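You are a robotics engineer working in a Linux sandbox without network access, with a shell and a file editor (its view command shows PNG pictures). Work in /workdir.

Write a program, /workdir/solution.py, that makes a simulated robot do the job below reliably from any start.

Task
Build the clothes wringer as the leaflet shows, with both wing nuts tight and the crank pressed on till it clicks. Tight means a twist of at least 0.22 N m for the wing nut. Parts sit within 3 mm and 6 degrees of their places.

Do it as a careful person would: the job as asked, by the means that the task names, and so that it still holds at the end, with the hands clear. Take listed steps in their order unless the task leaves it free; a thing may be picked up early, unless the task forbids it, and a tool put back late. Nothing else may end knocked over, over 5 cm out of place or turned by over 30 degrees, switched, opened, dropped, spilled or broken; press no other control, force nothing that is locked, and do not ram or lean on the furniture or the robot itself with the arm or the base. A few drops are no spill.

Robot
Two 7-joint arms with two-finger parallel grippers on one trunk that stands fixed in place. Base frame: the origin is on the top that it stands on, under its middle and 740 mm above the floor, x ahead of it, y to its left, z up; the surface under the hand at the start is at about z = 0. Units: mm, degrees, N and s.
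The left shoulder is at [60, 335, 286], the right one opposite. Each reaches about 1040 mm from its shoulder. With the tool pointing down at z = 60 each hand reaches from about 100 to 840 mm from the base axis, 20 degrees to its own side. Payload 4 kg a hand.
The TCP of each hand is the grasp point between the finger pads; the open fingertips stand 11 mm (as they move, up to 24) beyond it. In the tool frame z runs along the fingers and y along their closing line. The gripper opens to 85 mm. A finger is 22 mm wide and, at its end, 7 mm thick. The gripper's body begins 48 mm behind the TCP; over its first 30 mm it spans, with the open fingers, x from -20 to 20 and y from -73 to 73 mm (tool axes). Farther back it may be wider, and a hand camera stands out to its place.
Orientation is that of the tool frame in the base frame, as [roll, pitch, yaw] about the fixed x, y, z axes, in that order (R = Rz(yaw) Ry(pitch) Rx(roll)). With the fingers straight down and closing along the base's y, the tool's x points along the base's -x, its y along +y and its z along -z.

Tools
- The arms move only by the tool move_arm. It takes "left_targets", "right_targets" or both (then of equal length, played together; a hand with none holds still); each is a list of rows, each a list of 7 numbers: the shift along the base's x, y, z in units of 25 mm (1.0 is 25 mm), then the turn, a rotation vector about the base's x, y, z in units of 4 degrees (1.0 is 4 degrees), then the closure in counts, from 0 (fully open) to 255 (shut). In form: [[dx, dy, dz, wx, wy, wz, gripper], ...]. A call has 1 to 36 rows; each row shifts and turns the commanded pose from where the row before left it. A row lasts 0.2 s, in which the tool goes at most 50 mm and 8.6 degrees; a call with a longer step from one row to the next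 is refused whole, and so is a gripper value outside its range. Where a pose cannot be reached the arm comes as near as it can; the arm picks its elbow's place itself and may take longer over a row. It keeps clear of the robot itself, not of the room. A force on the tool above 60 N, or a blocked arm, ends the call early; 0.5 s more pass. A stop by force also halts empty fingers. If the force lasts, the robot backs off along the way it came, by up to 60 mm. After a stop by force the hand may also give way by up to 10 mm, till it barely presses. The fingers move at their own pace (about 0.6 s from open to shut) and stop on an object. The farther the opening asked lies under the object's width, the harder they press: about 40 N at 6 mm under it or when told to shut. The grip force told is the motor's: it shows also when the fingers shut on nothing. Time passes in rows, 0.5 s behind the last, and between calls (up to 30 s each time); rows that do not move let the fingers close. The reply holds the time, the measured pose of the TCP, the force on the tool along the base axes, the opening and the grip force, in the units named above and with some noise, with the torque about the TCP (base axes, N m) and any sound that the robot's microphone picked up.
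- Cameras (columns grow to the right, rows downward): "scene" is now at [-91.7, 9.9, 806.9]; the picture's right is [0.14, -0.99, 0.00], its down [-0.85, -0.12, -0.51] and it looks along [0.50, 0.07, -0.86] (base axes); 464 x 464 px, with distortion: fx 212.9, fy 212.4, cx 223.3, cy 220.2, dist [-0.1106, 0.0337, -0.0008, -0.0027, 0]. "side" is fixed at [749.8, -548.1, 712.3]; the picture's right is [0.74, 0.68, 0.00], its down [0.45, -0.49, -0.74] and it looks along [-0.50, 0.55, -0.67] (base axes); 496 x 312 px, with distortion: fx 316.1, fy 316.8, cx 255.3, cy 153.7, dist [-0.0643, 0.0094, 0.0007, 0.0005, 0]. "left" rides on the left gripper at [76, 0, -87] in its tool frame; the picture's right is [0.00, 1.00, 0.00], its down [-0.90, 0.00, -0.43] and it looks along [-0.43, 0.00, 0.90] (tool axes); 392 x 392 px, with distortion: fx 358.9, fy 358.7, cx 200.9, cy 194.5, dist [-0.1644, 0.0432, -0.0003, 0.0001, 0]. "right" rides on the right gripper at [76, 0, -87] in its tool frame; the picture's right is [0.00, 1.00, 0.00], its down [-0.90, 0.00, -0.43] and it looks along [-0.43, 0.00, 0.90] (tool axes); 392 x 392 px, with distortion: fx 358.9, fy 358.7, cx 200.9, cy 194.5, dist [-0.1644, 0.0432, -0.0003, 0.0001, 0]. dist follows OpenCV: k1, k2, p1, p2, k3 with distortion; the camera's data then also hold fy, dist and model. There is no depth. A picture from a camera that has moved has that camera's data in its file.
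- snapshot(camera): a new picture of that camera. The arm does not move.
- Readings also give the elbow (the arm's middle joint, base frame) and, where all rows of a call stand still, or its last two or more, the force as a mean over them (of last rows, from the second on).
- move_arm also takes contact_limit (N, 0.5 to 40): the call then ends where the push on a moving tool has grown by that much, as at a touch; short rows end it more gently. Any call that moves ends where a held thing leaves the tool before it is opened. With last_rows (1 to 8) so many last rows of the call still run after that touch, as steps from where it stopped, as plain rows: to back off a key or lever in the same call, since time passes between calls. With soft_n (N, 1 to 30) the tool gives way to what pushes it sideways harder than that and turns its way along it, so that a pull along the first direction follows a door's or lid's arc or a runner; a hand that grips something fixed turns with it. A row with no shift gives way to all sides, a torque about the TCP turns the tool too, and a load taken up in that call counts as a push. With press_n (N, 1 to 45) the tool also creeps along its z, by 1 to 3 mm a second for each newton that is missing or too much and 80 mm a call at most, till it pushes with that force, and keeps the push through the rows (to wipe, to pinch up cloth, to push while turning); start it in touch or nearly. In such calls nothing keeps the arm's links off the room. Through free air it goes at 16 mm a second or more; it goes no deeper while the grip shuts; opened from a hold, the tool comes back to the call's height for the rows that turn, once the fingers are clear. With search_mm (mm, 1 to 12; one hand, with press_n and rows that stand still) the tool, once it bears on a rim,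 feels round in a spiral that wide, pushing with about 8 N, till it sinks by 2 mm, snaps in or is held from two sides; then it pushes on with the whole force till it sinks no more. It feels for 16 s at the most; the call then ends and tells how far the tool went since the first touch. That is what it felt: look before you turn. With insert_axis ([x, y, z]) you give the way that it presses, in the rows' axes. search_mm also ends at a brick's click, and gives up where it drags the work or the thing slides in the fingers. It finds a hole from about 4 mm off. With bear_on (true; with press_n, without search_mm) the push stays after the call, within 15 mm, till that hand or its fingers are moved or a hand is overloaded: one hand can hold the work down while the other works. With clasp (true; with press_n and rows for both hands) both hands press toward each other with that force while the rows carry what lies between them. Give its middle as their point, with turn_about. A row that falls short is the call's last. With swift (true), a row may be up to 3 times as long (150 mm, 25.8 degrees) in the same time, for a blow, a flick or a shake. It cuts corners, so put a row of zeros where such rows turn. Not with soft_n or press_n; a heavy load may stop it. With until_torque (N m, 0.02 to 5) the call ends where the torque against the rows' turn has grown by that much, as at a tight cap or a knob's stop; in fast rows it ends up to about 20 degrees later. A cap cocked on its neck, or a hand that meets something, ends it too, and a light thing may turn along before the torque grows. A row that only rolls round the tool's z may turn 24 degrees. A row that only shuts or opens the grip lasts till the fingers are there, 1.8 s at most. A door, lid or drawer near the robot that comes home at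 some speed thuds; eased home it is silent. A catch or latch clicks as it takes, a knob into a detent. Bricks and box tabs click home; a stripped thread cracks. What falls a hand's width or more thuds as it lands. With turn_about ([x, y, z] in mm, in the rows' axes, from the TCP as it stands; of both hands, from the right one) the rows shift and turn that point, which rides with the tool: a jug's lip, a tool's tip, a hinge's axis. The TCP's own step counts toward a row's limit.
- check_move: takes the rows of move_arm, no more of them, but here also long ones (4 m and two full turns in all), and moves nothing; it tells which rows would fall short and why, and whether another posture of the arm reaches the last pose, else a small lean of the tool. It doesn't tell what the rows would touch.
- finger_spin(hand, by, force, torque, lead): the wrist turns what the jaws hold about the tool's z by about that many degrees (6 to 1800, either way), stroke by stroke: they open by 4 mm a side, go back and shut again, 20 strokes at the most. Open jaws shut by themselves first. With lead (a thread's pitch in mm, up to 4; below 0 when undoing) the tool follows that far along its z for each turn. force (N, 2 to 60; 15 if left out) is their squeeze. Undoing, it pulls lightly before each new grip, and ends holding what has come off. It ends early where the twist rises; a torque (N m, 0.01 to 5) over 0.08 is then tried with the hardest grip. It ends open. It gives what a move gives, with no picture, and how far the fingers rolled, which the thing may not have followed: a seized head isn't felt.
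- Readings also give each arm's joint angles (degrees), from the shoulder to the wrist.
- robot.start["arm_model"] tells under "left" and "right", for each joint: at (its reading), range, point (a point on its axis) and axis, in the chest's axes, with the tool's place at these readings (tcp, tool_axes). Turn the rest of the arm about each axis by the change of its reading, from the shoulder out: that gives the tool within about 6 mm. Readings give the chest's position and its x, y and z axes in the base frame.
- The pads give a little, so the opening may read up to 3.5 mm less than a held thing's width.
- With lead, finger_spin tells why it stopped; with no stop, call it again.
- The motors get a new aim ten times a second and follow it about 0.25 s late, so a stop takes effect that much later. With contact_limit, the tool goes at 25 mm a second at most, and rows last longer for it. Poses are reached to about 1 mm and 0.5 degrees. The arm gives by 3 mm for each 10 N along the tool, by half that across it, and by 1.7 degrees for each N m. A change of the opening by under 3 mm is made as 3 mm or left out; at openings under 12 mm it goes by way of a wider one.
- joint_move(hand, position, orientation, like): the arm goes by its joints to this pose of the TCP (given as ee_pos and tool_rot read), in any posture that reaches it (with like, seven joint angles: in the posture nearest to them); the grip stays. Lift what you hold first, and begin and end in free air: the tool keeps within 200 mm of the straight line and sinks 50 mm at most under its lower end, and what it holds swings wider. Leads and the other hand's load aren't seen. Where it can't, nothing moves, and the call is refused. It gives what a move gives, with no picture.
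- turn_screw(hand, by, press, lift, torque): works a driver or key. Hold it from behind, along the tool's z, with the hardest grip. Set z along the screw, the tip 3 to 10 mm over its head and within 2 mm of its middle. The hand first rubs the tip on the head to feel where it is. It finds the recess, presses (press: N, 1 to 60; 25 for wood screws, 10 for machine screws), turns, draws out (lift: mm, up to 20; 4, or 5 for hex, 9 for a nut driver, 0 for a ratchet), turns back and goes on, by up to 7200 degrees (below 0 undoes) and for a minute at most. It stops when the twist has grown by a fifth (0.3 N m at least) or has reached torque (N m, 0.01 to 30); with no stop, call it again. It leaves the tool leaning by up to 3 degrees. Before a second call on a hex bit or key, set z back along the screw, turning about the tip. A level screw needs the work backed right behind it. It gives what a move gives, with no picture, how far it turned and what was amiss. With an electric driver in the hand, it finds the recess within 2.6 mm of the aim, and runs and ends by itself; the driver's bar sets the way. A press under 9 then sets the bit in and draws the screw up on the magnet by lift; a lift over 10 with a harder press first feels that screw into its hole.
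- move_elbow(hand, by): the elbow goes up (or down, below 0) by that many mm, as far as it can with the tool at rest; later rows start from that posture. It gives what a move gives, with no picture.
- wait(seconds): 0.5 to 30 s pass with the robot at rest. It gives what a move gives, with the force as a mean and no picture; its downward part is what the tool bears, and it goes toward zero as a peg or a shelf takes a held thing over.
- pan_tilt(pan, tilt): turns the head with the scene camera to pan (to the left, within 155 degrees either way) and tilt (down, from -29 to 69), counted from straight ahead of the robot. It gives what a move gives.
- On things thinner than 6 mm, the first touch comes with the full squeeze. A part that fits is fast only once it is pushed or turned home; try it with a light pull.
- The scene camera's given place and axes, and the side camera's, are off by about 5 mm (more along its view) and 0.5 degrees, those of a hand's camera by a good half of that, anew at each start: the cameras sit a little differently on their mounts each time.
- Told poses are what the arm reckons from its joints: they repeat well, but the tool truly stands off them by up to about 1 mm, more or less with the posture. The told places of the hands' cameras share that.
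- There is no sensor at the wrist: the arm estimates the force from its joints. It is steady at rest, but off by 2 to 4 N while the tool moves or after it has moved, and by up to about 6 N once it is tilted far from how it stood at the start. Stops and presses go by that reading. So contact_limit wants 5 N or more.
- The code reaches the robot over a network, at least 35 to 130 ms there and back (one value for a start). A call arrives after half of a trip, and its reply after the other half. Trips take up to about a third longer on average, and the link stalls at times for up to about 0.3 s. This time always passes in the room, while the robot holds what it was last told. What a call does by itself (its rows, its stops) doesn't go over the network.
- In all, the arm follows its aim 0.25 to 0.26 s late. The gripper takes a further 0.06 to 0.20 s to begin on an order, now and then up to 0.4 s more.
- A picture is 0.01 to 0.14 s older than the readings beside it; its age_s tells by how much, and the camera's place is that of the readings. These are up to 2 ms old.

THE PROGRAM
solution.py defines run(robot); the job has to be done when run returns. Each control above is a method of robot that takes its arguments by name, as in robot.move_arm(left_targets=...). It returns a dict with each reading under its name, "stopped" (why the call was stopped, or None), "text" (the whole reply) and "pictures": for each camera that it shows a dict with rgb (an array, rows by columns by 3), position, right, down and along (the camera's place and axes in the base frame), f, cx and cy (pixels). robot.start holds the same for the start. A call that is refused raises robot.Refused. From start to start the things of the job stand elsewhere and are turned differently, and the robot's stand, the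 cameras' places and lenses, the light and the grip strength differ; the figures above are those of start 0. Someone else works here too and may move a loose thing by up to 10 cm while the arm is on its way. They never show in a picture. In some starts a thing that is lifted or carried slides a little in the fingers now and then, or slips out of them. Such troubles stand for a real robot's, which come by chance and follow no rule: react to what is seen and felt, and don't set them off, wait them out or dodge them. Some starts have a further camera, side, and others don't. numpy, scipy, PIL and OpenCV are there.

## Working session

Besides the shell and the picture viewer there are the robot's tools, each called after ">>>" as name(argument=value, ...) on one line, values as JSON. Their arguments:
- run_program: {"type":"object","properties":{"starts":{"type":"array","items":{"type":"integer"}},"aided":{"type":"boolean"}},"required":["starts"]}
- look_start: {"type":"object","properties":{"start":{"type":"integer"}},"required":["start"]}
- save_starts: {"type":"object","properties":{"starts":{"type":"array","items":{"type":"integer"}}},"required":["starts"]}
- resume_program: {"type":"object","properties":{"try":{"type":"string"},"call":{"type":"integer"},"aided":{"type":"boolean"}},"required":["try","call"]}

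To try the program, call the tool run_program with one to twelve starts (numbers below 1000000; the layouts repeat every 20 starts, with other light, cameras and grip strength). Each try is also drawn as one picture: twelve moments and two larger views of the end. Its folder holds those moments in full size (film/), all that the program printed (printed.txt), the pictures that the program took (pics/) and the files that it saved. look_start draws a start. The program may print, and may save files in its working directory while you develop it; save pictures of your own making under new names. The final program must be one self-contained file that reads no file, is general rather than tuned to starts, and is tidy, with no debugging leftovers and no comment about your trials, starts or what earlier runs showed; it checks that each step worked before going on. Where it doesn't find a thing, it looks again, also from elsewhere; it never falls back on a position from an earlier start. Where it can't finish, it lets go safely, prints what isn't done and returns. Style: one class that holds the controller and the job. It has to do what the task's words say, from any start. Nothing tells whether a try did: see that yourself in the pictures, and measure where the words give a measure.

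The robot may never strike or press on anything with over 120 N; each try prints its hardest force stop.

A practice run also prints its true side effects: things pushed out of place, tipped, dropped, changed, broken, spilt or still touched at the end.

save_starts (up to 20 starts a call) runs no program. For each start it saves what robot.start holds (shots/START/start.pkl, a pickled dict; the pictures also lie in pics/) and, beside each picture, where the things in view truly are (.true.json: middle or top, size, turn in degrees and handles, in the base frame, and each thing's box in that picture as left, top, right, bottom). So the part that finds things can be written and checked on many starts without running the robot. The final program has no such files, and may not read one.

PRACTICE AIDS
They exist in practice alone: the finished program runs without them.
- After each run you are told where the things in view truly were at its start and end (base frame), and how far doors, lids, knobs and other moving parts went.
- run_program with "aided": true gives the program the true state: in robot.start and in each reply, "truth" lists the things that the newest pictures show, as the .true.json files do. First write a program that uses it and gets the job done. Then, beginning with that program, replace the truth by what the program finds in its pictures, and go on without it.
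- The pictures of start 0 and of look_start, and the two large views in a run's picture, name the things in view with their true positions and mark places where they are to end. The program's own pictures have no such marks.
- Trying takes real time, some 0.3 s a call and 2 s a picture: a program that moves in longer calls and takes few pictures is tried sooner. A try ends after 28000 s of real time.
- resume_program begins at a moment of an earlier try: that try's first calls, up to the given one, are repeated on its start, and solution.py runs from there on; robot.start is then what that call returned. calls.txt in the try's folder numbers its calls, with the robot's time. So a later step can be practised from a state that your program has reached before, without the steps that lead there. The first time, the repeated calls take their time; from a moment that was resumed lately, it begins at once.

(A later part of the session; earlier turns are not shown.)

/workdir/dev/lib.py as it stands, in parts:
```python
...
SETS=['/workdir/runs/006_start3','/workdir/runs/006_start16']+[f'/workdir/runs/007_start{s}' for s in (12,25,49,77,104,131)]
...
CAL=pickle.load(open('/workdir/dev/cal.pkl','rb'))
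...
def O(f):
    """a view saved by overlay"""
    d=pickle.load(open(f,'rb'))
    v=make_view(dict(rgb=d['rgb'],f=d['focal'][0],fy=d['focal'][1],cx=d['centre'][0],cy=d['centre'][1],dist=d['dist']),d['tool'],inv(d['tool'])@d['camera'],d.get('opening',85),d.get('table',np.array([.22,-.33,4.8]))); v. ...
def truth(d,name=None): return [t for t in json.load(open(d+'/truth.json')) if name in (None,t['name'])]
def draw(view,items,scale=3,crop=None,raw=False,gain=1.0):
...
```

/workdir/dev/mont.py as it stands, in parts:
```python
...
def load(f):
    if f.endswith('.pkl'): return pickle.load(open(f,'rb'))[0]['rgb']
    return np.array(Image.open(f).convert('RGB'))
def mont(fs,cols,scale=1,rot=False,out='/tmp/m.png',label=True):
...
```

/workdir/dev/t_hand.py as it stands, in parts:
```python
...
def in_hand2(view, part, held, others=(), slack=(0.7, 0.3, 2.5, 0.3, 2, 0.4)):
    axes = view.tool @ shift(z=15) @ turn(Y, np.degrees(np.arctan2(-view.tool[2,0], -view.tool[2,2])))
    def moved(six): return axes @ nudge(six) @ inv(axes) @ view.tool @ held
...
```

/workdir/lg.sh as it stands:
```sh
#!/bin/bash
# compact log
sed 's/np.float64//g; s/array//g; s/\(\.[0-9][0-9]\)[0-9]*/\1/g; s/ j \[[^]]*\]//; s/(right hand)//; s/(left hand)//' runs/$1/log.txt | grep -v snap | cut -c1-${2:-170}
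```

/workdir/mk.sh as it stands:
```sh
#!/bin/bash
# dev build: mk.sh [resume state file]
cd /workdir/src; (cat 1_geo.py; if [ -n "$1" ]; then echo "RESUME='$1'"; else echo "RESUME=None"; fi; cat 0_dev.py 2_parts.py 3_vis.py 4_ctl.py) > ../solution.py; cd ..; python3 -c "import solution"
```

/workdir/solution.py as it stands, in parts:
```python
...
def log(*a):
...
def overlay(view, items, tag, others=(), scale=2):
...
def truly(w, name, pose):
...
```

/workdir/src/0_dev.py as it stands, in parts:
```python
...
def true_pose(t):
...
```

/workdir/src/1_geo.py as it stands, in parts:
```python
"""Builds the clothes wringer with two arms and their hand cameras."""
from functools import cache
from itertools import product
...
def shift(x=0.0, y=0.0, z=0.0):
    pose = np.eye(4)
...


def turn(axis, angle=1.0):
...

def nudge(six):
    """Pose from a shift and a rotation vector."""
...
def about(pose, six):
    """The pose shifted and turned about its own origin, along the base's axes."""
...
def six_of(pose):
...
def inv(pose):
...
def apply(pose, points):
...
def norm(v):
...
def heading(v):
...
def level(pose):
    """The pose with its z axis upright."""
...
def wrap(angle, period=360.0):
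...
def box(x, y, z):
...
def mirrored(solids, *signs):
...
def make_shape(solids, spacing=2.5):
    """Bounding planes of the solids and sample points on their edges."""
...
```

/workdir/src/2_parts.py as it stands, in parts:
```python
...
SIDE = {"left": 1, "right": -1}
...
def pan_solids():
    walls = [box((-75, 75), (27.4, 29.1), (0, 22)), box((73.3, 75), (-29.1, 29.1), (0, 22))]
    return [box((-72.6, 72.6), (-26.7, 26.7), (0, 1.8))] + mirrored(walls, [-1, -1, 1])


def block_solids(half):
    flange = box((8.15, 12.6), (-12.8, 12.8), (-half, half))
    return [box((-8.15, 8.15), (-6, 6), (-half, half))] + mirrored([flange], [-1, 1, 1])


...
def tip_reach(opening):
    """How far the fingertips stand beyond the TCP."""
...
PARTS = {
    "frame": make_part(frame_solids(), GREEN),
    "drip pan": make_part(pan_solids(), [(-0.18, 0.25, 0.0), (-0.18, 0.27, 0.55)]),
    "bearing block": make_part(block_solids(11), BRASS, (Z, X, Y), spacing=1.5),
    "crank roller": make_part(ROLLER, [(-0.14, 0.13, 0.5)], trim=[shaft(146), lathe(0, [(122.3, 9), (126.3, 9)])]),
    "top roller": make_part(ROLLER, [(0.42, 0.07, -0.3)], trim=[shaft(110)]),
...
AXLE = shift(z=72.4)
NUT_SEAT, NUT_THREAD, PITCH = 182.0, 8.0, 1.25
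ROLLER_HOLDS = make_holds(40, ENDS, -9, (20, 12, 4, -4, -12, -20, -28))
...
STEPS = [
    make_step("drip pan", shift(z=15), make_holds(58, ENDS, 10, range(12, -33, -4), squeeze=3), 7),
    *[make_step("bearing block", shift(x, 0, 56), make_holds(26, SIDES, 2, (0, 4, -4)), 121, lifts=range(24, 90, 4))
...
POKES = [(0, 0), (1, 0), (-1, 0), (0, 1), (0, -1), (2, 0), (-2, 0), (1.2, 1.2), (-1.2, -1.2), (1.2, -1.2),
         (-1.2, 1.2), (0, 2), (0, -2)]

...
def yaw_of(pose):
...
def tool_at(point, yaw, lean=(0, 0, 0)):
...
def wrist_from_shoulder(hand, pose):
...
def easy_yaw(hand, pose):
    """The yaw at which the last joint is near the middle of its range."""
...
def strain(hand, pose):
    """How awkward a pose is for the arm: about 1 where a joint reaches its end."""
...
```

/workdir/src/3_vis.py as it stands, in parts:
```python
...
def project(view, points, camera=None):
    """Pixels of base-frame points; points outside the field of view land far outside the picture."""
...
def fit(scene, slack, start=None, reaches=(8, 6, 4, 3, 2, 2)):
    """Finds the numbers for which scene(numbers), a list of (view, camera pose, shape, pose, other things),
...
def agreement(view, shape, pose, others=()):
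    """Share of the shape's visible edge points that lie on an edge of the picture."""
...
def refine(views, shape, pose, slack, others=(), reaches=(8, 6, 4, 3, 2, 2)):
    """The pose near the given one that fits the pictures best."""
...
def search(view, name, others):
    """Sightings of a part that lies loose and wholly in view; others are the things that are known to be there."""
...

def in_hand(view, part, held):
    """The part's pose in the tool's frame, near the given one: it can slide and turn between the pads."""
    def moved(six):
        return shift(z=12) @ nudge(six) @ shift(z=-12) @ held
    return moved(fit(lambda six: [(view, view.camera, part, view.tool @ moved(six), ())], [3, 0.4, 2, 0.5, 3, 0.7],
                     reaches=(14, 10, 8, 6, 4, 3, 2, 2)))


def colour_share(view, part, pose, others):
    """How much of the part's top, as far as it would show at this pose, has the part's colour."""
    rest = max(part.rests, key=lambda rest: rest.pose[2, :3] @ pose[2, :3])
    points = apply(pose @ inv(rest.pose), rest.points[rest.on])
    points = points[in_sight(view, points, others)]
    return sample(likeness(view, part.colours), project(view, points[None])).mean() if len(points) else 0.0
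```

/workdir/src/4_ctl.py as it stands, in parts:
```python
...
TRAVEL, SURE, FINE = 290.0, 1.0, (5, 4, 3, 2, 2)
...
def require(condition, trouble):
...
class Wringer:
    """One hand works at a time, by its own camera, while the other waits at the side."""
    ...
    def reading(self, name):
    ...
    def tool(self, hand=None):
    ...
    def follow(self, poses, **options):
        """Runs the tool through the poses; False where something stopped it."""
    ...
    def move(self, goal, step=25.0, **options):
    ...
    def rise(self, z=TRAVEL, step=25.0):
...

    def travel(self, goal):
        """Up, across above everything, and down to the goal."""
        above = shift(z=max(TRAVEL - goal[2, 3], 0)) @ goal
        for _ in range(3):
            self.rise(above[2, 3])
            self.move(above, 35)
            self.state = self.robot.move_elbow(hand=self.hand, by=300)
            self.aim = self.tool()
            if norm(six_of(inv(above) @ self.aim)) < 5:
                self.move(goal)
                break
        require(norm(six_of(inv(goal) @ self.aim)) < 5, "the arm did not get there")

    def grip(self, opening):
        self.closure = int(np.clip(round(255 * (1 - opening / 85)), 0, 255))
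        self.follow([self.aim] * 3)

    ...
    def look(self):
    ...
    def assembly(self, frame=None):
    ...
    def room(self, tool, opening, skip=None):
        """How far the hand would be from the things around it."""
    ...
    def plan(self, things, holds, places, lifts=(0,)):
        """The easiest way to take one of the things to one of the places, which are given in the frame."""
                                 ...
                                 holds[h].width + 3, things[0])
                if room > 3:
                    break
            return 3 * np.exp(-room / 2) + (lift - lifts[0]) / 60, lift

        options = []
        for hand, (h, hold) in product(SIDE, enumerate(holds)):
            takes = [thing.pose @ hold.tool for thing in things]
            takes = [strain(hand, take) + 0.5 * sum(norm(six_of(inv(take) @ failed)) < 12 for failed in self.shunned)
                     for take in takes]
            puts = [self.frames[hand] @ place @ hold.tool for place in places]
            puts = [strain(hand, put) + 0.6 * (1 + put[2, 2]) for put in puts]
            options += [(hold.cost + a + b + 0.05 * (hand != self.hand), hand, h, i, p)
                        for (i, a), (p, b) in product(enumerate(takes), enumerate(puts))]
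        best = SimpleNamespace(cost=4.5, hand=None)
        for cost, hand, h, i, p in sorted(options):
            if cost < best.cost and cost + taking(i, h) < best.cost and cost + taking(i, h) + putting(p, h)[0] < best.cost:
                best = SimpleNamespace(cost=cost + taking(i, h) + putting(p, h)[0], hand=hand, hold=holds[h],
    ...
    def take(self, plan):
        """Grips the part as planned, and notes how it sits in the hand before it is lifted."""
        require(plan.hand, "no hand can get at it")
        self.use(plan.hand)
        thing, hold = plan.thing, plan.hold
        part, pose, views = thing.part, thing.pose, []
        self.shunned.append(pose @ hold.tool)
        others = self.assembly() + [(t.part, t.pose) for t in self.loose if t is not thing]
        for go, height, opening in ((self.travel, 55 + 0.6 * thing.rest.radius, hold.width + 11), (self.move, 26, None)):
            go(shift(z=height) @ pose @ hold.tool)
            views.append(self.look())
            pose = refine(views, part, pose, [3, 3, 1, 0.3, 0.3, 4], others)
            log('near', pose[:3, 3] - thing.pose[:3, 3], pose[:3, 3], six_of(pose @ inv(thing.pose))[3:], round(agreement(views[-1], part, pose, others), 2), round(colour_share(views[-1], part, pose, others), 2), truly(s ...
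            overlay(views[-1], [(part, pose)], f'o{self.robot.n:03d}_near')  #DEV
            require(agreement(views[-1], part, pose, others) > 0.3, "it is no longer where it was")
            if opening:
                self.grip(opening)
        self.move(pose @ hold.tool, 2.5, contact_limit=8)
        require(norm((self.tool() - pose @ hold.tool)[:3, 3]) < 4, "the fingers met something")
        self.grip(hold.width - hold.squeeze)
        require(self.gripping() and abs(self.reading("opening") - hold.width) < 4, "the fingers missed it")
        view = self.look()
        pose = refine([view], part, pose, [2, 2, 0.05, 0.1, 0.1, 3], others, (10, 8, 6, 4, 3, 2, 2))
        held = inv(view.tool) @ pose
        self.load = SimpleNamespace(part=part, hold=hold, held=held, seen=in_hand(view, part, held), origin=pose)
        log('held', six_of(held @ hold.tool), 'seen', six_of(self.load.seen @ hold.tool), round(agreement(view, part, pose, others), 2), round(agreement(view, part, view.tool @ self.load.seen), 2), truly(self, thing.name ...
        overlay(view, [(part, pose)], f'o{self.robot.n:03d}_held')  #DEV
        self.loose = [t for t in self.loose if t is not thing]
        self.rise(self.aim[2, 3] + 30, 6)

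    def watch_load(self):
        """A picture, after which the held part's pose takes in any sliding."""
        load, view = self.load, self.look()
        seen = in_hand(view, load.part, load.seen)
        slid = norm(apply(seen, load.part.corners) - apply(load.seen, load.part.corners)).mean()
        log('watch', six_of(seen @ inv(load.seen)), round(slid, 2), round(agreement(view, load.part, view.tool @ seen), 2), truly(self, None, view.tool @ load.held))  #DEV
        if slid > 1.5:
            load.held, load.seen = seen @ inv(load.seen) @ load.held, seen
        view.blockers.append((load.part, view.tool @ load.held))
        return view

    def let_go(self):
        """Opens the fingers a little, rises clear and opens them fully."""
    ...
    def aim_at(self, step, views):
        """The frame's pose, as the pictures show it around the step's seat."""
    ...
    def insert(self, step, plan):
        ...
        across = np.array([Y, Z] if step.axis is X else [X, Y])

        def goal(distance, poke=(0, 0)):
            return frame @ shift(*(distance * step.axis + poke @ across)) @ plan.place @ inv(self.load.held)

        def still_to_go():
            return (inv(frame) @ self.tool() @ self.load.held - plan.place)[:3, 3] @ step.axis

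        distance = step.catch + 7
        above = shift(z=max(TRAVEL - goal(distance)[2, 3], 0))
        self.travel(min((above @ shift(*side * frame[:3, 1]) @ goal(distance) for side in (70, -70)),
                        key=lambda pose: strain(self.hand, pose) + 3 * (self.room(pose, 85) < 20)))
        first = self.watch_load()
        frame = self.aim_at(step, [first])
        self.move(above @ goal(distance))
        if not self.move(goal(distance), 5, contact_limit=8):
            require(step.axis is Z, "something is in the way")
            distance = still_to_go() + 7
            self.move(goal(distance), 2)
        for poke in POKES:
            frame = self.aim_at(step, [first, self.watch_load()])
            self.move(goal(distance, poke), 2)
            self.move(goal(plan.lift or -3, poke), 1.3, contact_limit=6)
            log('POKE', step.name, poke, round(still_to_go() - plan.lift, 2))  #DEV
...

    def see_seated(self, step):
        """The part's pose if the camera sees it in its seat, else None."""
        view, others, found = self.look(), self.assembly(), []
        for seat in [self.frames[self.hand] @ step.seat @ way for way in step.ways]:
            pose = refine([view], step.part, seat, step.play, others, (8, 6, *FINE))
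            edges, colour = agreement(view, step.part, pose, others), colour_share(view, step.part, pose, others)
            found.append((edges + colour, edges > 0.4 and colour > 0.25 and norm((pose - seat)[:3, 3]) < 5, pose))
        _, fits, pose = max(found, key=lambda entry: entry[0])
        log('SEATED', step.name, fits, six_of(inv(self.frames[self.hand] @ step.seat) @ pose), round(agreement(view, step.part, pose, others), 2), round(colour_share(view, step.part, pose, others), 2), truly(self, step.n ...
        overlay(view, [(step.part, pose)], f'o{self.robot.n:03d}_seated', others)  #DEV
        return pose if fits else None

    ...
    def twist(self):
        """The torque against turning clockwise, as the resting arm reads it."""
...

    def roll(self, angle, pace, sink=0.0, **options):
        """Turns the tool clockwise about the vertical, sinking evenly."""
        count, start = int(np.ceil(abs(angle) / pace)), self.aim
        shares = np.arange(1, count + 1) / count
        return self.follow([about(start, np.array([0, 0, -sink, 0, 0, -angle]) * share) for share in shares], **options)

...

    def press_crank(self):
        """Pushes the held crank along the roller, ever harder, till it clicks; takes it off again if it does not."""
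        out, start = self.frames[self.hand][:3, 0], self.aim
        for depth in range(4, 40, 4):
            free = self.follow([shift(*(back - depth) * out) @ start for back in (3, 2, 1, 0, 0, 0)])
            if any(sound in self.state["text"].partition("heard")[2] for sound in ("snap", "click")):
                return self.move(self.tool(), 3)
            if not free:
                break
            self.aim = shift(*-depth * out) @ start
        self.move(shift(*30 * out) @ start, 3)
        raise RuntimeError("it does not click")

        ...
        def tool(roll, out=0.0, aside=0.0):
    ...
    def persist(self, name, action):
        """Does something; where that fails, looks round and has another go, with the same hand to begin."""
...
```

View /tmp/m.png

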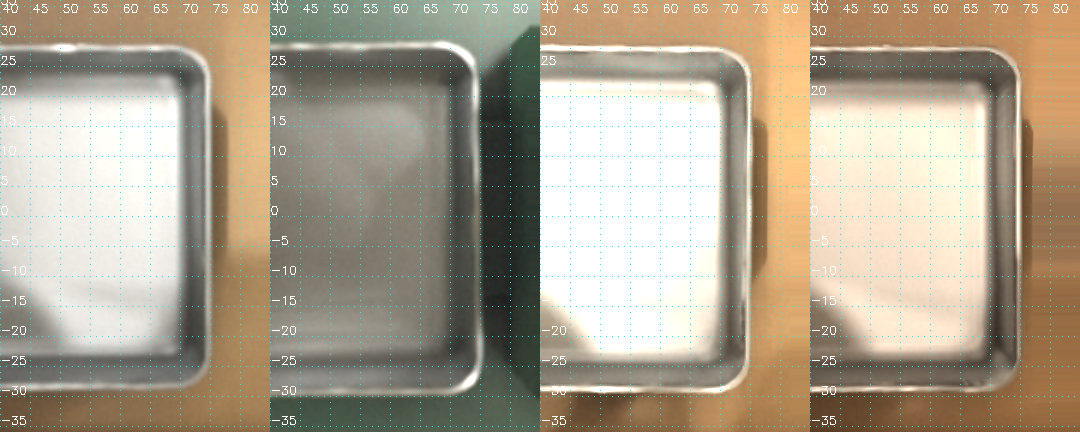

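```bash
cd /workdir && cat > dev/t_pan.py <<'E'
exec(open('/workdir/dev/t_hand.py').read().split('for D in sys')[0])
def pan(xo,yo,w,cut,floor):
    walls=[box((-xo+cut,xo-cut),(yo-w,yo),(0,22)),box((xo-w,xo),(-yo+cut,yo-cut),(0,22))]
    fl=box((-72.6,72.6),(-26.7,26.7),(0,1.8)) if floor else box((-xo+w/2,xo-w/2),(-yo+w/2,yo-w/2),(0,1.8))
    return make_shape([fl]+mirrored(walls,[-1,-1,1]))
seqs=[]
for D in ['023_start26','023_start12','023_start9','023_start3']:
    fs=sorted(sum((glob.glob(f'/workdir/runs/{D}/o*_{k}.pkl') for k in ('held','aim','near')),[]),key=lambda f:int(re.search(r'/o(\d+)_',f).group(1)))
    for f in fs:
        d=pickle.load(open(f,'rb'))
        if d['nbuilt']>0: break
        if 'near' in f and (not seqs or seqs[-1][-1][0]!='near'): seqs.append([])
        if len(seqs[-1])<6: seqs[-1].append((f.split('_')[-1][:-4],O(f),d))
for var in [(75,29.1,1.7,0,1),(75,29.1,1.7,0,0),(74.8,28.9,1.4,5,0),(74.6,28.8,1.3,5,0),(74.6,28.8,1.3,5,1)]:
    P=pan(*var); print(var)
    for q in seqs:
        pose=q[0][1].poses[0]; vs=[]; o=[]
        for k,v,d in q:
            t=[t for t in d['truth'] if t['name']=='drip pan']
            if k=='near': vs.append(v); pose=refine(vs,P,pose,[3,3,1,.3,.3,4])
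            if k=='held':
                e0=(true_pose(t[0])-pose)[:3,3]
                pose=refine([v],P,pose,[2,2,.05,.1,.1,3],(),(10,8,6,4,3,2,2)); held=inv(v.tool)@pose; seen,n=in_hand2(v,P,held)
                o.append(f"{np.round(e0,1)} {np.round((true_pose(t[0])-pose)[:3,3],1)} a{100*agreement(v,P,v.tool@seen):.0f}")
            if k=='aim':
                new,n=in_hand2(v,P,seen); slid=norm(apply(new,P.corners)-apply(seen,P.corners)).mean()
                o.append(f"({n[0]:.1f} {n[2]:.1f} {n[4]:.1f} s{slid:.1f} {100*agreement(v,P,v.tool@seen):.0f}>{100*agreement(v,P,v.tool@new):.0f})")
        print('  ',' '.join(o))
E
python3 dev/t_pan.py | tr -s ' '
```

```text
(75, 29.1, 1.7, 0, 1)
 [-0.5 0.4 -0.4] [-0.2 0.7 -0.4] a58 (0.3 0.3 -1.1 s1.4 36>57) (0.3 0.3 -0.8 s1.1 41>48)
 [ 1.2 0.4 -0.2] [ 1. 0.3 -0.2] a63 (-0.2 -0.6 0.4 s0.9 58>72) (0.1 -0.0 -0.6 s0.9 55>65)
 [0.8 0.5 0.2] [1. 0.5 0.2] a60 (1.2 1.4 0.2 s1.9 36>62) (0.3 1.0 -0.3 s1.3 42>56)
 [-0.8 -0.2 -0.2] [-0.7 -1.1 -0.2] a69 (0.5 2.2 0.3 s2.3 28>53) (0.4 1.3 -1.0 s1.9 35>56) (0.3 1.2 -1.6 s2.3 34>54)
 [-0.4 -0.3 -0.8] [-2. -0.4 -0.8] a52 (0.9 -0.8 -0.3 s1.3 46>67) (1.7 0.7 1.0 s2.3 41>44) (1.4 0.4 1.2 s2.2 44>45)
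(75, 29.1, 1.7, 0, 0)
 [-0.9 0.3 -0.5] [-0.3 0.7 -0.5] a60 (0.2 -0.1 -0.4 s0.5 56>57) (0.0 0.2 0.2 s0.3 61>63)
 [ 1. 0.6 -0.6] [ 0.1 0.4 -0.6] a60 (-0.3 -1.0 0.3 s1.0 57>60) (-0.6 0.5 -1.0 s1.5 57>62)
 [ 0.3 0.4 -0.2] [ 0.9 0.5 -0.2] a64 (-0.1 -1.2 0.1 s1.3 55>59) (0.0 -0.5 -0.2 s0.5 58>58)
 [-0.9 -0.5 0. ] [-0.9 -1.2 0. ] a71 (0.6 -0.3 -0.4 s0.8 59>63) (0.1 0.1 -0.1 s0.2 67>73) (0.0 0.0 -0.7 s0.9 62>66)
 [-0.5 -0.4 -0.6] [-0.1 -0.4 -0.6] a55 (-0.1 -0.0 0.3 s0.4 60>60) (-0.8 0.3 0.5 s1.0 57>63) (-0.7 0.4 -0.8 s1.3 54>60)
(74.8, 28.9, 1.4, 5, 0)
 [-1. 0.4 -0.7] [-0.5 0.7 -0.7] a76 (0.4 -0.3 -0.5 s0.7 59>64) (0.0 -0.3 -0.4 s0.6 65>70)
 [ 0.8 0.7 -0.7] [ 0.2 0.8 -0.7] a65 (-0.0 -0.4 -0.2 s0.5 67>70) (-0.6 -0.5 -0.4 s0.9 59>69)
 [ 0.3 0.4 -0.5] [ 0.3 0.5 -0.5] a69 (-0.0 -0.4 0.0 s0.5 62>64) (-0.2 -0.3 -0.2 s0.5 70>78)
 [-1.1 -0.6 -0.2] [-1.3 -1.1 -0.2] a85 (0.1 -0.2 -0.2 s0.3 80>79) (-0.2 -0.2 -0.1 s0.3 78>82) (-0.2 -0.3 -1.0 s1.3 70>79)
 [-0.3 -0.2 -0.8] [-0.3 -0.4 -0.8] a80 (-0.0 -0.1 0.0 s0.1 73>74) (-0.1 -0.1 -0.2 s0.3 67>69) (-0.3 -0.2 -0.9 s1.2 69>77)
(74.6, 28.8, 1.3, 5, 0)
 [-1. 0.4 -0.9] [-0.7 0.7 -0.9] a82 (0.3 -0.2 -0.3 s0.5 67>73) (0.0 -0.3 -0.4 s0.5 75>79)
 [ 0.6 0.8 -0.9] [ 0.2 0.7 -0.9] a73 (-0.0 -0.2 -0.3 s0.3 73>74) (-0.4 -0.3 -0.5 s0.8 71>74)
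 [ 0.2 0.4 -0.8] [ 0.3 0.4 -0.8] a78 (0.0 -0.2 -0.1 s0.3 74>75) (-0.1 -0.3 -0.2 s0.4 77>81)
 [-1.2 -0.6 -0.5] [-1.4 -1.1 -0.5] a86 (0.1 -0.2 -0.2 s0.3 79>80) (-0.1 -0.3 -0.1 s0.3 79>81) (-0.2 -0.3 -0.9 s1.2 73>79)
 [-0.2 -0.2 -1. ] [-0.3 -0.4 -1. ] a81 (-0.0 -0.0 -0.0 s0.1 78>78) (-0.2 -0.2 -0.1 s0.3 73>79) (-0.2 -0.2 -0.8 s1.1 72>80)
(74.6, 28.8, 1.3, 5, 1)
 [-0.9 0.5 -1. ] [-0.5 0.8 -1. ] a59 (0.4 -0.2 -0.8 s1.1 42>54) (0.1 -0.2 -0.5 s0.7 54>58)
 [ 1.2 0.6 -0.6] [ 1.3 0.5 -0.6] a65 (0.1 -0.1 0.0 s0.3 71>73) (0.2 -0.1 -0.5 s0.7 61>65)
 [ 0.3 0.5 -0.8] [ 0.7 0.5 -0.8] a60 (0.6 0.8 0.6 s1.3 40>66) (0.3 0.3 0.1 s0.5 52>61)
 [-1.1 -0.3 -0.5] [-1.2 -1. -0.5] a72 (0.3 1.7 1.9 s2.5 50>65) (-0.1 0.1 0.3 s0.8 56>62) (-0.0 0.1 -0.4 s0.9 53>61)
 [-0.3 -0.2 -1.2] [-0.3 -0.3 -1.1] a56 (0.1 0.3 0.3 s0.4 58>60) (0.0 0.0 0.2 s0.2 55>54) (0.0 0.0 -0.3 s0.4 51>54)
```

```bash
cd /workdir && cp -r src src_023 && python3 - <<'E'
import re
def sub(f,a,b):
    s=open(f).read(); assert s.count(a)==1,(f,a,s.count(a)); open(f,'w').write(s.replace(a,b))
def between(f,a,b,new):
    s=open(f).read(); i=s.index(a); j=s.index(b,i); open(f,'w').write(s[:i]+new+s[j:])
P,V,C='src/2_parts.py','src/3_vis.py','src/4_ctl.py'
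sub('src/1_geo.py','from functools import cache','from contextlib import suppress\nfrom functools import cache')
between(P,'    walls = [box((-75, 75)','\n\ndef block_solids','''    walls = [box((-69.6, 69.6), (27.5, 28.8), (0, 22)), box((73.3, 74.6), (-23.8, 23.8), (0, 22))]
    return [box((-74, 74), (-28.2, 28.2), (0, 1.8))] + mirrored(walls, [-1, -1, 1])
''')
sub(P,'squeeze=3), 7),','squeeze=3), 5),')
sub(P,'''         (-1.2, 1.2), (0, 2), (0, -2)]''','''         (-1.2, 1.2), (0, 2), (0, -2), (3, 0), (-3, 0)]''')
sub(P,'NUT_SEAT, NUT_THREAD, PITCH = 182.0, 8.0, 1.25','NUT_SEAT, NUT_THREAD, NUT_FORK = 182.0, 8.0, 22.0')
between(V,'def in_hand(','def colour_share','''def in_hand(view, part, held, others=()):
    """The part's pose in the tool's frame, near the given one: it can sink and turn between the pads."""
    axes = shift(z=15) @ turn(Y, np.degrees(np.arctan2(-view.tool[2, 0], -view.tool[2, 2])))

    def moved(six):
        return axes @ nudge(six) @ inv(axes) @ held
    return moved(fit(lambda six: [(view, view.camera, part, view.tool @ moved(six), others)], [0.8, 0.3, 3, 0.3, 2, 0.4],
                     reaches=(12, 10, 8, 6, 4, 3, 2, 2)))


''')
between(C,'    def travel(self','    def grip(self','''    def raise_elbow(self):
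        """Brings the elbow up, first undoing any half turn that the shoulder's joints have taken."""
        hand, joints = self.hand, self.reading("joint angles")
        if max(abs(joints[0]), abs(joints[2])) > 110:
            swing = -SIDE[hand] * heading(wrist_from_shoulder(hand, self.aim))
            roll = -SIDE[hand] * wrap(yaw_of(self.aim) - easy_yaw(hand, self.aim))
            with suppress(self.robot.Refused):
                self.robot.joint_move(hand=hand, position=self.reading("ee_pos"), orientation=self.reading("tool_rot"),
                                      like=[swing, 10, 0, 90, 0, 80, roll])
        self.state = self.robot.move_elbow(hand=hand, by=300)
        self.aim = self.tool()

    def travel(self, goal):
        """Up, across above everything, and down to the goal."""
        above = shift(z=max(TRAVEL - goal[2, 3], 0)) @ goal
        for tolerance in (5, 5, 30):
            self.rise(above[2, 3])
            self.move(above, 35)
            self.raise_elbow()
            if norm(six_of(inv(above) @ self.aim)) < tolerance:
                self.move(goal)
                break
        require(norm(six_of(inv(goal) @ self.aim)) < 5, "the arm did not get there")

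''')
sub(C,'''            takes = [strain(hand, take) + 0.5 * sum(norm(six_of(inv(take) @ failed)) < 12 for failed in self.shunned)
                     for take in takes]''','''            takes = [strain(hand, take) + 0.3 * min(strain(hand, shift(z=TRAVEL - take[2, 3]) @ take), 3)
                     + 0.5 * sum(norm(six_of(inv(take) @ failed)) < 12 for failed in self.shunned) for take in takes]''')
between(C,'        for go, height, opening in','        self.move(pose @ hold.tool, 2.5','''        above, back = shift(z=55 + 0.6 * thing.rest.radius) @ pose @ hold.tool, level(pose @ hold.tool)[:3, 0]
        self.travel(max((shift(*-aside * back) @ above for aside in (45, 30, 15, 0)),
                        key=lambda tool: min(self.room(tool, 85, thing), 12) - 12 * (strain(self.hand, tool) > 1)))
        views = [self.look()]
        pose = refine(views, part, pose, [3, 3, 1, 0.3, 0.3, 4], others)
        log('near', pose[:3, 3] - thing.pose[:3, 3], round(agreement(views[-1], part, pose, others), 2), truly(self, thing.name, pose))  #DEV
        overlay(views[-1], [(part, pose)], f'o{self.robot.n:03d}_near')  #DEV
        require(agreement(views[0], part, pose, others) > 0.3, "it is no longer where it was")
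        self.move(shift(z=55) @ pose @ hold.tool)
        self.grip(hold.width + 11)
        self.move(shift(z=30) @ pose @ hold.tool)
        views.append(self.look())
        sight = (views[0].camera - pose)[:3, 3]
        pose = max((refine(views, part, shift(*sight * z / sight[2]) @ pose, [3, 3, 3, 0.3, 0.3, 4], others)
                    for z in (0, -4, 6, 12)), key=lambda p: sum(agreement(v, part, p, others) for v in views))
        log('near', pose[:3, 3] - thing.pose[:3, 3], pose[:3, 3], [round(agreement(v, part, pose, others), 2) for v in views], truly(self, thing.name, pose))  #DEV
        overlay(views[-1], [(part, pose)], f'o{self.robot.n:03d}_near')  #DEV
        require(agreement(views[1], part, pose, others) > 0.35, "it is no longer where it was")
''')
sub(C,'part, pose, views = thing.part, thing.pose, []','part, pose = thing.part, thing.pose')
between(C,'        load, view = self.load, self.look()','        view.blockers.append','''        load, view, others = self.load, self.look(), self.assembly()
        seen = in_hand(view, load.part, load.seen, others)
        slid = norm(apply(seen, load.part.corners) - apply(load.seen, load.part.corners)).mean()
        before, after = (agreement(view, load.part, view.tool @ held, others) for held in (load.seen, seen))
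        if slid > 1.2 and after > before + 0.13:
            load.held, load.seen = seen @ inv(load.seen) @ load.held, seen
        log('watch', 'SLID' * (load.seen is seen), round(slid, 2), round(before, 2), round(after, 2), truly(self, None, view.tool @ load.held))  #DEV
''')
between(C,'        distance = step.catch + 7\n','        above = shift(z=max(TRAVEL - goal(distance)','        distance = step.catch + 10\n')
between(C,'        if not self.move(goal(distance), 5, contact_limit=8):','    def see_seated','''        if not self.move(goal(distance), 5, contact_limit=9):
            require(step.axis is Z, "something is in the way")
            distance = still_to_go() + 10
            self.move(goal(distance), 2)
        deepest, pokes = np.inf, [np.zeros(2)]
        while pokes:
            poke = pokes.pop(0)
            frame = self.aim_at(step, [first, self.watch_load()])
            self.move(goal(distance - 4, poke), 2)
            self.move(goal(plan.lift or -3, poke), 1.3, contact_limit=9)
            left = still_to_go()
            log('POKE', step.name, poke, round(left - plan.lift, 2))  #DEV
            if left < plan.lift + min(step.catch / 2, 5.5):
                return
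            if left < deepest - 4:
                deepest, pokes = left, list(poke + POKES)
            distance = max(deepest + 10, left + 6)
            self.move(goal(distance, poke), 2)
        self.move(goal(max(distance, step.catch + 7)), 3)
        raise RuntimeError("it does not go in")

''')
between(C,'        for seat in [self.frames[self.hand] @ step.seat @ way','        _, fits, pose','''        seats = np.array([self.frames[self.hand] @ step.seat @ way for way in step.ways])
        for seat in seats:
            pose = refine([view], step.part, seat, step.play, others, (8, 6, *FINE))
            edges, colour = agreement(view, step.part, pose, others), colour_share(view, step.part, pose, others)
            found.append((edges + colour, edges > 0.4 and colour > 0.25 and norm((pose - seats)[:, :3, 3]).min() < 5, pose))
''')
between(C,'    def roll(self','    def press_crank','''    def roll(self, angle, pace, **options):
        """Turns the tool clockwise about the vertical."""
        angles = np.linspace(0, angle, 1 + int(np.ceil(abs(angle) / pace)))[1:]
        return self.follow([about(self.aim, np.array([0, 0, 0, 0, 0, -a])) for a in angles], **options)

    def spare_roll(self):
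        """How far the wrist can comfortably go on turning clockwise."""
        return 90 + wrap(yaw_of(self.aim) - easy_yaw(self.hand, self.aim))

    def wind(self, push):
        """Turns the nut between the pads till the wrist ends, or its wings push the pads apart with that force."""
        for _ in range(8):
            if self.spare_roll() < 5:
                break
            free = self.roll(self.spare_roll(), 10, until_torque=0.35)
            for count in range(16):
                if self.reading("grip_force") > push:
                    return True
                if self.reading("grip_force") < 3 and (free or count > 2):
                    break
                self.roll(3, 1.5)
        return False

    def tighten(self, step):
        """Screws the nut down by half turns, with the fingers as a fork round its body, till it is well tight."""
        stud = apply(self.frames[self.hand], step.seat[:3, 3])
        easy = easy_yaw(self.hand, tool_at(stud, 0))
        self.travel(tool_at(stud + 70 * Z, easy))
        nut = self.see_seated(step)
        require(nut is not None, "it is not on its stud")
        goal = tool_at([*nut[:2, 3], NUT_SEAT + 5 + tip_reach(NUT_FORK)], easy + 10 + wrap(heading(nut[:3, 0]) - easy - 10, 180))
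        self.grip(52)
        self.move(shift(z=35) @ goal)
        self.move(goal, 2.5, contact_limit=9)
        require(norm((self.tool() - goal)[:3, 3]) < 3, "the fingers met something")
        push = 14
        for _ in range(20):
            self.grip(NUT_FORK)
            require(self.reading("opening") < NUT_FORK + 5, "the fingers are on its wings")
            if self.wind(push):
                loaded = self.twist()
                self.grip(52)
                log('TWIST', push, loaded, self.twist())  #DEV
                if loaded - self.twist() > 0.33:
                    return self.let_go()
                push = min(push + 3, 22)
            else:
                self.grip(52)
            self.roll(self.spare_roll() - 190 if abs(self.spare_roll()) < 5 else -190 if self.spare_roll() < 30 else -10, 12)
        raise RuntimeError("it does not get tight")

''')
sub(C,"self.roll(self.spare_roll() - 190 if abs(self.spare_roll()) < 5 else -190 if self.spare_roll() < 30 else -10, 12)","self.roll(-190 if self.spare_roll() < 30 else -10, 12)")
E
./mk.sh /workdir/runs/023_start9/state_426.pkl
cat >> solution.py <<'E'


_do = Wringer.do_step
def _first(self, step):
    Wringer.do_step = _do
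    self.persist(step.name, lambda again: self.tighten(step)); self.built.append((step.part, step.seat))
Wringer.do_step = _first
E
```

```text
(no output)
```

>>> resume_program(try="023_start9", call=426, aided=true)

```text
start 9: the program ran to its end; ended at 1394 s after 324 calls; force stops 0; side effects: none; picture: runs/025_start9/film.png
truly, at the start (base frame, mm): wringer frame middle [319.0, -60.0, 101.0], turned -80.0 degrees; drip pan middle [280.0, 193.0, 15.0], turned 0.0 degrees; bearing block middle [187.0, -305.0, 15.0], turned -90.0 degrees; pressure block middle [320.0, -296.0, 18.0], turned 89.0 degrees; bearing block middle [249.0, -305.0, 15.0], turned -90.0 degrees; pressure block middle [391.0, -325.0, 18.0], turned -2.0 degrees; crank roller middle [280.0, 341.0, 24.0], turned -90.0 degrees; top roller middle [265.0, 271.0, 24.0], turned -90.0 degrees; leaf spring middle [280.0, -369.0, 13.0], turned 0.0 degrees; top bar middle [280.0, -451.0, 12.0], turned 0.0 degrees; wing nut middle [177.0, 60.0, 16.0], turned 0.0 degrees; wing nut middle [144.0, -47.0, 13.0], turned 177.0 degrees; wringer crank middle [178.0, -109.0, 17.0], turned 0.0 degrees; wringer leaflet middle [541.0, -304.0, 133.0], turned -91.0 degrees; wringer tray middle [280.0, -385.0, 7.0], turned -90.0 degrees
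truly, at the end (base frame, mm): wringer frame middle [319.0, -60.0, 101.0], turned -80.0 degrees; drip pan middle [319.0, -61.0, 26.0], turned 100.0 degrees; bearing block middle [303.0, 33.0, 56.0], turned -80.0 degrees; pressure block middle [303.0, 34.0, 132.0], turned -80.0 degrees; crank roller middle [317.0, -42.0, 73.0], turned 10.0 degrees; top roller middle [318.0, -62.0, 112.0], turned 10.0 degrees; top bar middle [319.0, -61.0, 174.0], turned 100.0 degrees; wing nut middle [285.0, 31.0, 193.0], turned -56.0 degrees; wing nut middle [161.0, -65.0, 13.0], turned -151.0 degrees; wringer crank middle [185.0, -113.0, 17.0], turned 4.0 degrees; wringer tray middle [280.0, -385.0, 7.0], turned -90.0 degrees; wringer leaflet middle [541.0, -304.0, 133.0], turned -91.0 degrees; roller tray middle [280.0, 265.0, 7.0], turned -90.0 degrees
wing nut: the fingers missed it
wing nut: the fingers missed it
wing nut: the fingers missed it
wing nut: it is not to be seen
wing nut: the fingers missed it
Not done: wing nut, crank
```

```bash
cd /workdir; ./lg.sh 025_start9 200 | grep -v '^found' | grep -A3 -B8 'TWIST' | cut -c1-130 | head -30;  ./lg.sh 025_start9 260 | grep -v '^found' | awk '/KEEP wing nut/{c++} c>=2' | awk '/TROUBLE/{t++} t<1' | grep -v move_elbow | tail -22; ls runs/025_start9 | grep 'near.jpg\|inspect.jpg'
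```

```text
#483 t944/224 16 r [284.4 30.2 212.7] [179.9 0. 163.2] F [0.9 -1. -0.8] T [0.03 0.09 0.02] o 52.4 0.0
#484 t946/225 3 r [284.4 30.2 212.6] [179.9 -0.1 163.1] F [0.73 -1.1 -0.53] T [0.07 0.09 0.01] o 21.6 0.0
#485 t948/229 19 r {'until_torque': 0.35} [285.4 30.6 212.3] [-179.9 0.1 103.3] F [3.4 0.1 0.1] T [-0.19 0.28 0.14] o 20.7 6.0 sto
#486 t949/232 2 r [285.1 30.9 212.2] [180. 0. 100.5] F [2.6 1.5 -0.7] T [-0.37 0.2 0.51] o 22.1 9.8
#487 t950/236 2 r [284.5 31.5 212. ] [-180. 0. 97.3] F [0.8 -1.6 -0.1] T [0.03 0.04 0.48] o 23.7 16.0 stopped in row 2 : the held 
#488 t951/238 2 r [284.4 31.7 212.1] [179.9 0. 97.3] F [0.64 0. 0.42] T [0.01 0. 0.03] o 23.9 0.0 stopped in row 2 : the held thin
#489 t953/239 3 r [284.4 31.8 212.1] [179.9 0. 97.3] F [0.6 -0.4 0.51] T [0.01 0. 0.02] o 52.0 0.1
#490 t954/240 2 r [284.4 31.7 212.1] [179.9 0. 97.3] F [0.61 -0.39 0.49] T [0. 0.01 0.03] o 52.0 0.0
TWIST 14 0.03 0.03
#491 t955/241 2 r [284.4 31.8 212.1] [179.9 0. 97.3] F [0.61 -0.38 0.49] T [0. 0.02 0.03] o 52.0 0.0
#492 t956/241 1 r [284.7 31.5 212.2] [179.9 0. 107.6] F [1.1 -0.8 -0.2] T [0.04 0.22 0.01] o 52.0 0.0
#493 t957/242 3 r [284.4 31.7 212.2] [179.9 0. 107.5] F [1.3 -0.62 -0.24] T [0.03 0.23 0.04] o 22.1 0.0
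#494 t959/244 14 r {'until_torque': 0.35} [283.8 32.7 212. ] [179.7 -0.1 89.8] F [-1. 1.1 0.1] T [-0.07 -0.19 0.14] o 20.7 9.7 sto
#495 t960/248 2 r [284.1 32.4 211.7] [179.7 0.1 86.2] F [0.4 0.3 -0.1] T [-0.06 -0.07 0.13] o 23.2 3.2 stopped in row 2 : the held
#496 t961/250 2 r [284.1 32.4 211.4] [179.6 0.1 83.5] F [1.1 0.5 -1.2] T [-0.18 -0.03 0.41] o 24.8 16.1 stopped in row 2 : the hel
#497 t962/253 2 r [284. 32.5 211.5] [179.4 0. 82.5] F [1. -2. 0.] T [0. -0.1 0.97] o 24.4 18.1
#498 t963/255 2 r [284. 32.5 211.5] [179.4 0. 81.9] F [0.44 -1.37 -0.43] T [0.12 -0.08 0.71] o 24.4 18.5
#499 t965/258 3 r [284. 32.6 211.5] [179.4 0. 80.4] F [-1.02 -0.54 -0.34] T [-0.16 -0.22 -0.12] o 52.4 0.0
#500 t966/259 2 r [284. 32.6 211.4] [179.4 0. 80.4] F [-1.35 -0.16 -0.36] T [-0.14 -0.21 -0.1 ] o 52.4 0.1
TWIST 17 0.71 -0.1
#501 t967/259 2 r [284. 32.6 211.4] [179.4 0. 80.4] F [-1.31 -0.16 -0.35] T [-0.17 -0.19 -0.1 ] o 52.4 0.1
#502 t969/261 3 r [284. 32.6 211.4] [179.4 0. 80.4] F [-1.28 -0.17 -0.36] T [-0.15 -0.19 -0.11] o 63.7 0.0
#503 t970/262 6 r [284.3 31.9 236.8] [179.4 0. 80.4] F [0.9 1.5 -1.4] T [-0.32 0.11 -0.15] o 63.7 0.1
==== KEEP wing nut 505
#506 t974/266 3 r [283.6 32.2 290.1] [179.4 0. 80.4] F [1.6 -0.5 -0.8] T [-0.06 0.27 -0.03] o 85.1 0.0
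#507 t977/268 11 r [166. -70.6 290. ] [180. -25.1 135.2] F [1.5 -0.1 0.8] T [0.12 0.11 -0.02] o 85.1 0.0
#509 t980/271 9 r [165.1 -70.8 110.7] [-179.9 -24.9 134.8] F [1.1 -0.7 -0.9] T [0.1 0.1 -0.02] o 85.1 0.1
inspect wing nut [((1.17), ([144.99, -58.69, 11.93]), 175, ([-0., 1., 0.])), ((0.91), ([150.29, -58.07, 12.02]), -172, ([-0., 1., 0.]))]
plan wing nut 0.79 right ((0.39), (0.19), ((0.20), 0), ([0. , 17.25, 27.4 , -46.72, 46.72, 80.93]), (-94.50), (-50.54))
#511 t984/274 9 r [164.7 -71.1 290. ] [-180. -24.8 134.8] F [1. -0.1 -0.2] T [0.01 0.11 -0.04] o 85.1 0.1
#512 t987/277 14 r [143.5 -75.8 290.2] [-179.9 30. 85.5] F [0.8 1.6 0.2] T [-0.47 0.03 -0.2 ] o 85.1 0.1
#514 t991/279 9 r [143.3 -77. 98.2] [-179.9 30.1 85.5] F [0.5 1.5 0. ] T [-0.41 -0.08 0.01] o 85.1 0.0
near [1.08 -1.69 0.11] 0.54 TRUE [147.0, -47.0, 13.0] y177.0 t90 d[-0.33 0.96 1.9 ]
#516 t992/281 3 r [145.9 -33.8 84.2] [-179.8 30. 90. ] F [2.6 1.1 1. ] T [-0.32 0.14 -0.14] o 85.1 0.0
#517 t994/282 3 r [145.9 -33.8 84.2] [-179.9 29.9 90.5] F [2.7 0.57 0.26] T [-0.24 0.2 -0.23] o 51.3 0.0
#518 t995/283 2 r [145.8 -32.7 59.2] [-179.8 30. 90.5] F [1.5 -0.9 -0.1] T [-0.16 -0.02 -0.15] o 51.3 0.0
near [1.5 -1.61 0.49] [146.48 -60.31 12.42] [0.57, 0.5] TRUE [147.0, -47.0, 13.0] y177.0 t90 d[0.03 0.58 1.82]
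#520 t998/287 13 r {'contact_limit': 8} [145.8 -33.1 29.2] [-179.8 30.1 91.5] F [2. -1.1 0.2] T [-0.09 0.11 -0.16] o 51.3 0.0
#521 t1000/289 3 r [145.8 -32.6 29.7] [179.9 30. 91.5] F [1.17 0.49 2.28] T [-0.23 0.12 -0.16] o 31.5 0.1
o510_inspect.jpg
o515_near.jpg
o519_near.jpg
o566_inspect.jpg
o571_near.jpg
o575_near.jpg
o623_inspect.jpg
o632_near.jpg
o636_near.jpg
o727_inspect.jpg
o735_near.jpg
o739_near.jpg
```

```bash
cd /workdir && python3 - <<'E'
exec(open('/workdir/dev/lib.py').read())
ims=[]
for f in ['o510_inspect','o515_near','o519_near']:
    v=O(f'/workdir/runs/025_start9/{f}.pkl')
    ims.append(draw(v,[(PARTS['wing nut'],v.poses[0])],scale=3,crop=420,gain=1.3))
for f in ['o510_inspect','o515_near','o519_near']:
    v=O(f'/workdir/runs/025_start9/{f}.pkl')
    ims.append(draw(v,[(PARTS['wing nut'],v.poses[0])],scale=3,crop=420,raw=True,gain=1.3))
mont(ims,3)
E
```

```text
(no output)
```

View /tmp/m.png

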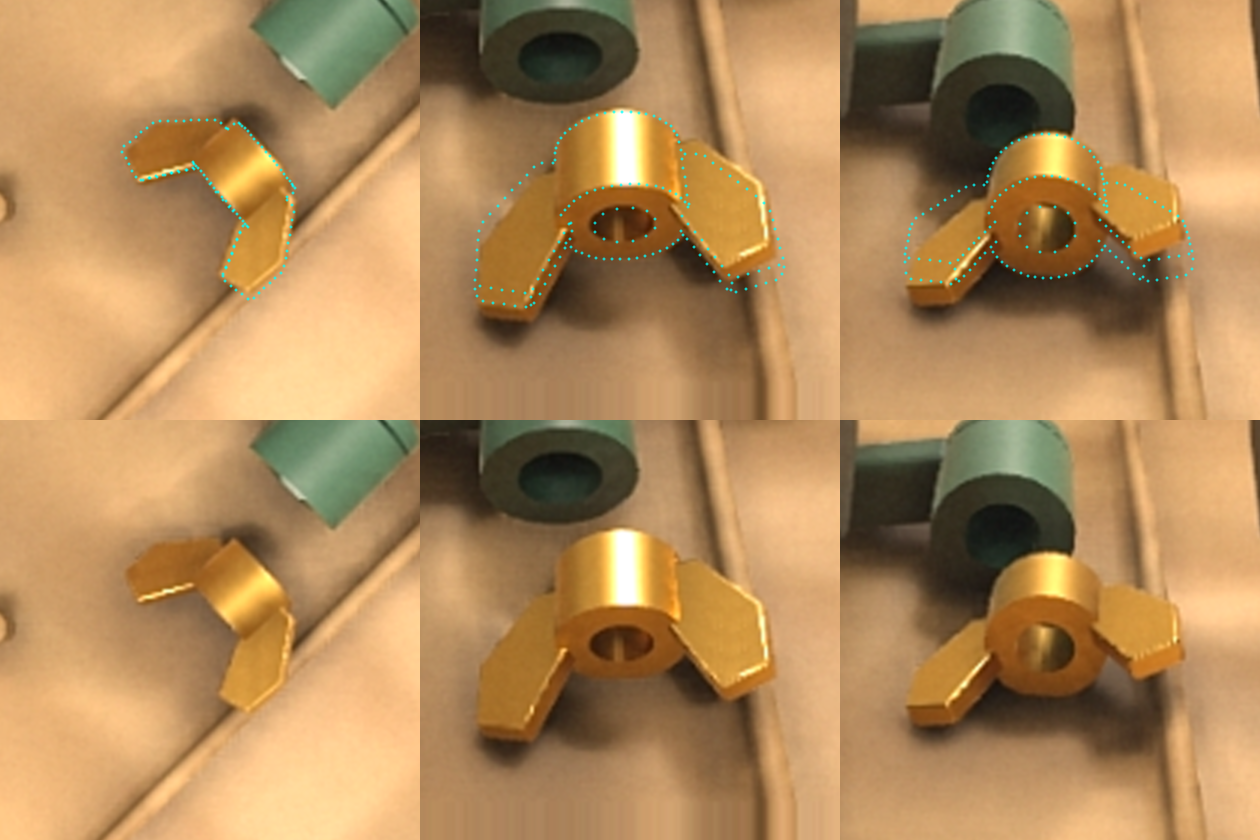

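```bash
cd /workdir && cat > dev/t_nut.py <<'E'
exec(open('/workdir/dev/lib.py').read())
N=PARTS['wing nut']; ims=[]
vs=[O(f'/workdir/runs/025_start9/{f}.pkl') for f in ['o515_near','o519_near']]
def best(vs,p0):
    c=[refine(vs,N,p0@turn(Z,r),[3,3,2,8,8,5]) for r in (-20,-10,0,10,20)]
    p=max(c,key=lambda p:sum(agreement(v,N,p) for v in vs))
    return p,[round(agreement(v,N,p),2) for v in vs]
p,a=best(vs,vs[1].poses[0]); print(p[:3,3],np.degrees(np.arcsin(p[2,:3])),a)
ims.append(draw(vs[1],[(N,p)],scale=2,crop=300,gain=1.3))
for D in SETS:
    for f in glob.glob(D+'/*wing-nut*.pkl'):
        h=f.split('/')[-1].split('_')[0]; v=V(f,CAL[D,h])
        ts=[t for t in v.truth if t['name']=='wing nut' and t['tilt']>45]
        if not ts: continue
        t=ts[0]; px=project(v,np.array(t['centre'],float))
        if norm(px-196)>80: continue
        c=[best([v],shift(*t['centre'])@turn(Z,t['yaw']+y)@turn(X,90)@shift(z=-11.5)) for y in (0,180)]
        p,a=max(c,key=lambda c:c[1]); t0=[q['centre'] for q in truth(D,'wing nut') if q['tilt']>45]
        print(D[-8:],t0,t['centre'],t['tilt'],p[:3,3],np.degrees(np.arcsin(p[2,:3])),a)
        ims.append(draw(v,[(N,p)],scale=2,crop=300,gain=1.3))
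mont(ims,5)
E
python3 dev/t_nut.py; grep -h 'found wing' runs/023_start{3,9,12,26}/log.txt | grep -v '0. 1.\]' | cut -c1-100 | awk '!s[substr($0,1,22)]++'
```

```text
[145.92 -59.87  12.98] [18.5  71.49 -0.59] [0.92, 0.94]
6_start3 [[156.0, 70.0, 13.0]] [156.0, 70.0, 13.0] 90 [155.19  59.17  12.47] [ 6.02 83.84  1.32] [0.9]
_start16 [[165.0, -6.0, 9.0]] [165.0, -6.0, 9.0] 90 [155.21  -0.05   8.59] [14.23 75.75 -0.67] [0.91]
_start12 [[203.0, 85.0, 13.0]] [203.0, 85.0, 13.0] 90 [206.31  73.67  12.75] [-18.04  71.96  -0.14] [0.83]
_start25 [[200.0, 141.0, 13.0]] [200.0, 141.0, 13.0] 90 [212.19 143.18  12.57] [-3.2  85.45 -3.24] [0.86]
_start49 [[144.0, -47.0, 13.0]] [144.0, -47.0, 13.0] 90 [143.79 -59.38  13.09] [ 3.89 85.84  1.47] [0.85]
_start77 [[198.0, -14.0, 13.0]] [198.0, -14.0, 13.0] 90 [209.99 -12.74  12.16] [-1.89 87.68 -1.35] [0.86]
start104 [[222.0, -27.0, 13.0]] [222.0, -27.0, 13.0] 90 [212.88 -34.95  13.  ] [-0.69 89.2   0.39] [0.79]
start131 [[207.0, -34.0, 13.0]] [207.0, -34.0, 13.0] 90 [218.47 -30.24  13.37] [ 3.94 83.65 -4.98] [0.83]
found wing nut [157.56 60.39 12.02] 177 [0. 1. 0.] 1.38
found wing nut [158.3 60.4 12.04] 177 [0. 1. 0.] 1.33
found wing nut [159.06 58.98 12.06] 179 [0. 1. -0.] 1.28
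found wing nut [159.79 59.43 12.02] 172 [0. 1. 0.] 1.26
found wing nut [160.09 58.99 12. ] 170 [0. 1. 0.] 1.21
found wing nut [142.88 -58.01 12.06] 178 [0. 1. 0.] 1.33
found wing nut [147.09 -58.57 12.06] -180 [0. 1. -0.] 1.25
found wing nut [145.47 -57.99 12. ] 175 [0. 1. -0.] 1.37
found wing nut [145.26 -57.76 12.02] 172 [0. 1. 0.] 1.21
found wing nut [205.12 75.44 12.01] -159 [-0. 1. 0.] 1.12
found wing nut [204.39 75.04 11.99] -159 [-0. 1. 0.] 1.15
found wing nut [205.06 75.09 12. ] -157 [-0. 1. 0.] 1.2
found wing nut [205.81 75.7 11.97] -155 [-0. 1. 0.] 1.24
found wing nut [205.93 75.61 11.99] -158 [-0. 1. 0.] 1.14
found wing nut [206.05 75.88 11.95] -155 [-0. 1. 0.] 1.33
found wing nut [209.67 74.59 11.99] -160 [0. 1. -0.] 1.11
found wing nut [208.2 77.32 11.97] -148 [-0. 1. 0.] 1.14
found wing nut [194.81 39.24 12. ] 174 [0. 1. 0.] 1.38
found wing nut [194.68 39.02 12.02] 173 [0. 1. 0.] 1.38
found wing nut [194.91 39.06 11.98] 172 [0. 1. 0.] 1.35
found wing nut [195.65 38.6 12.07] 176 [0. 1. -0.] 1.34
found wing nut [194.43 39.04 12. ] 173 [0. 1. 0.] 1.36
found wing nut [195.21 39.26 12.06] 174 [0. 1. 0.] 1.37
found wing nut [194.6 39.06 12.04] 173 [0. 1. 0.] 1.36
found wing nut [189.44 38.31 11.99] 168 [-0. 1. -0.] 1.23
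```

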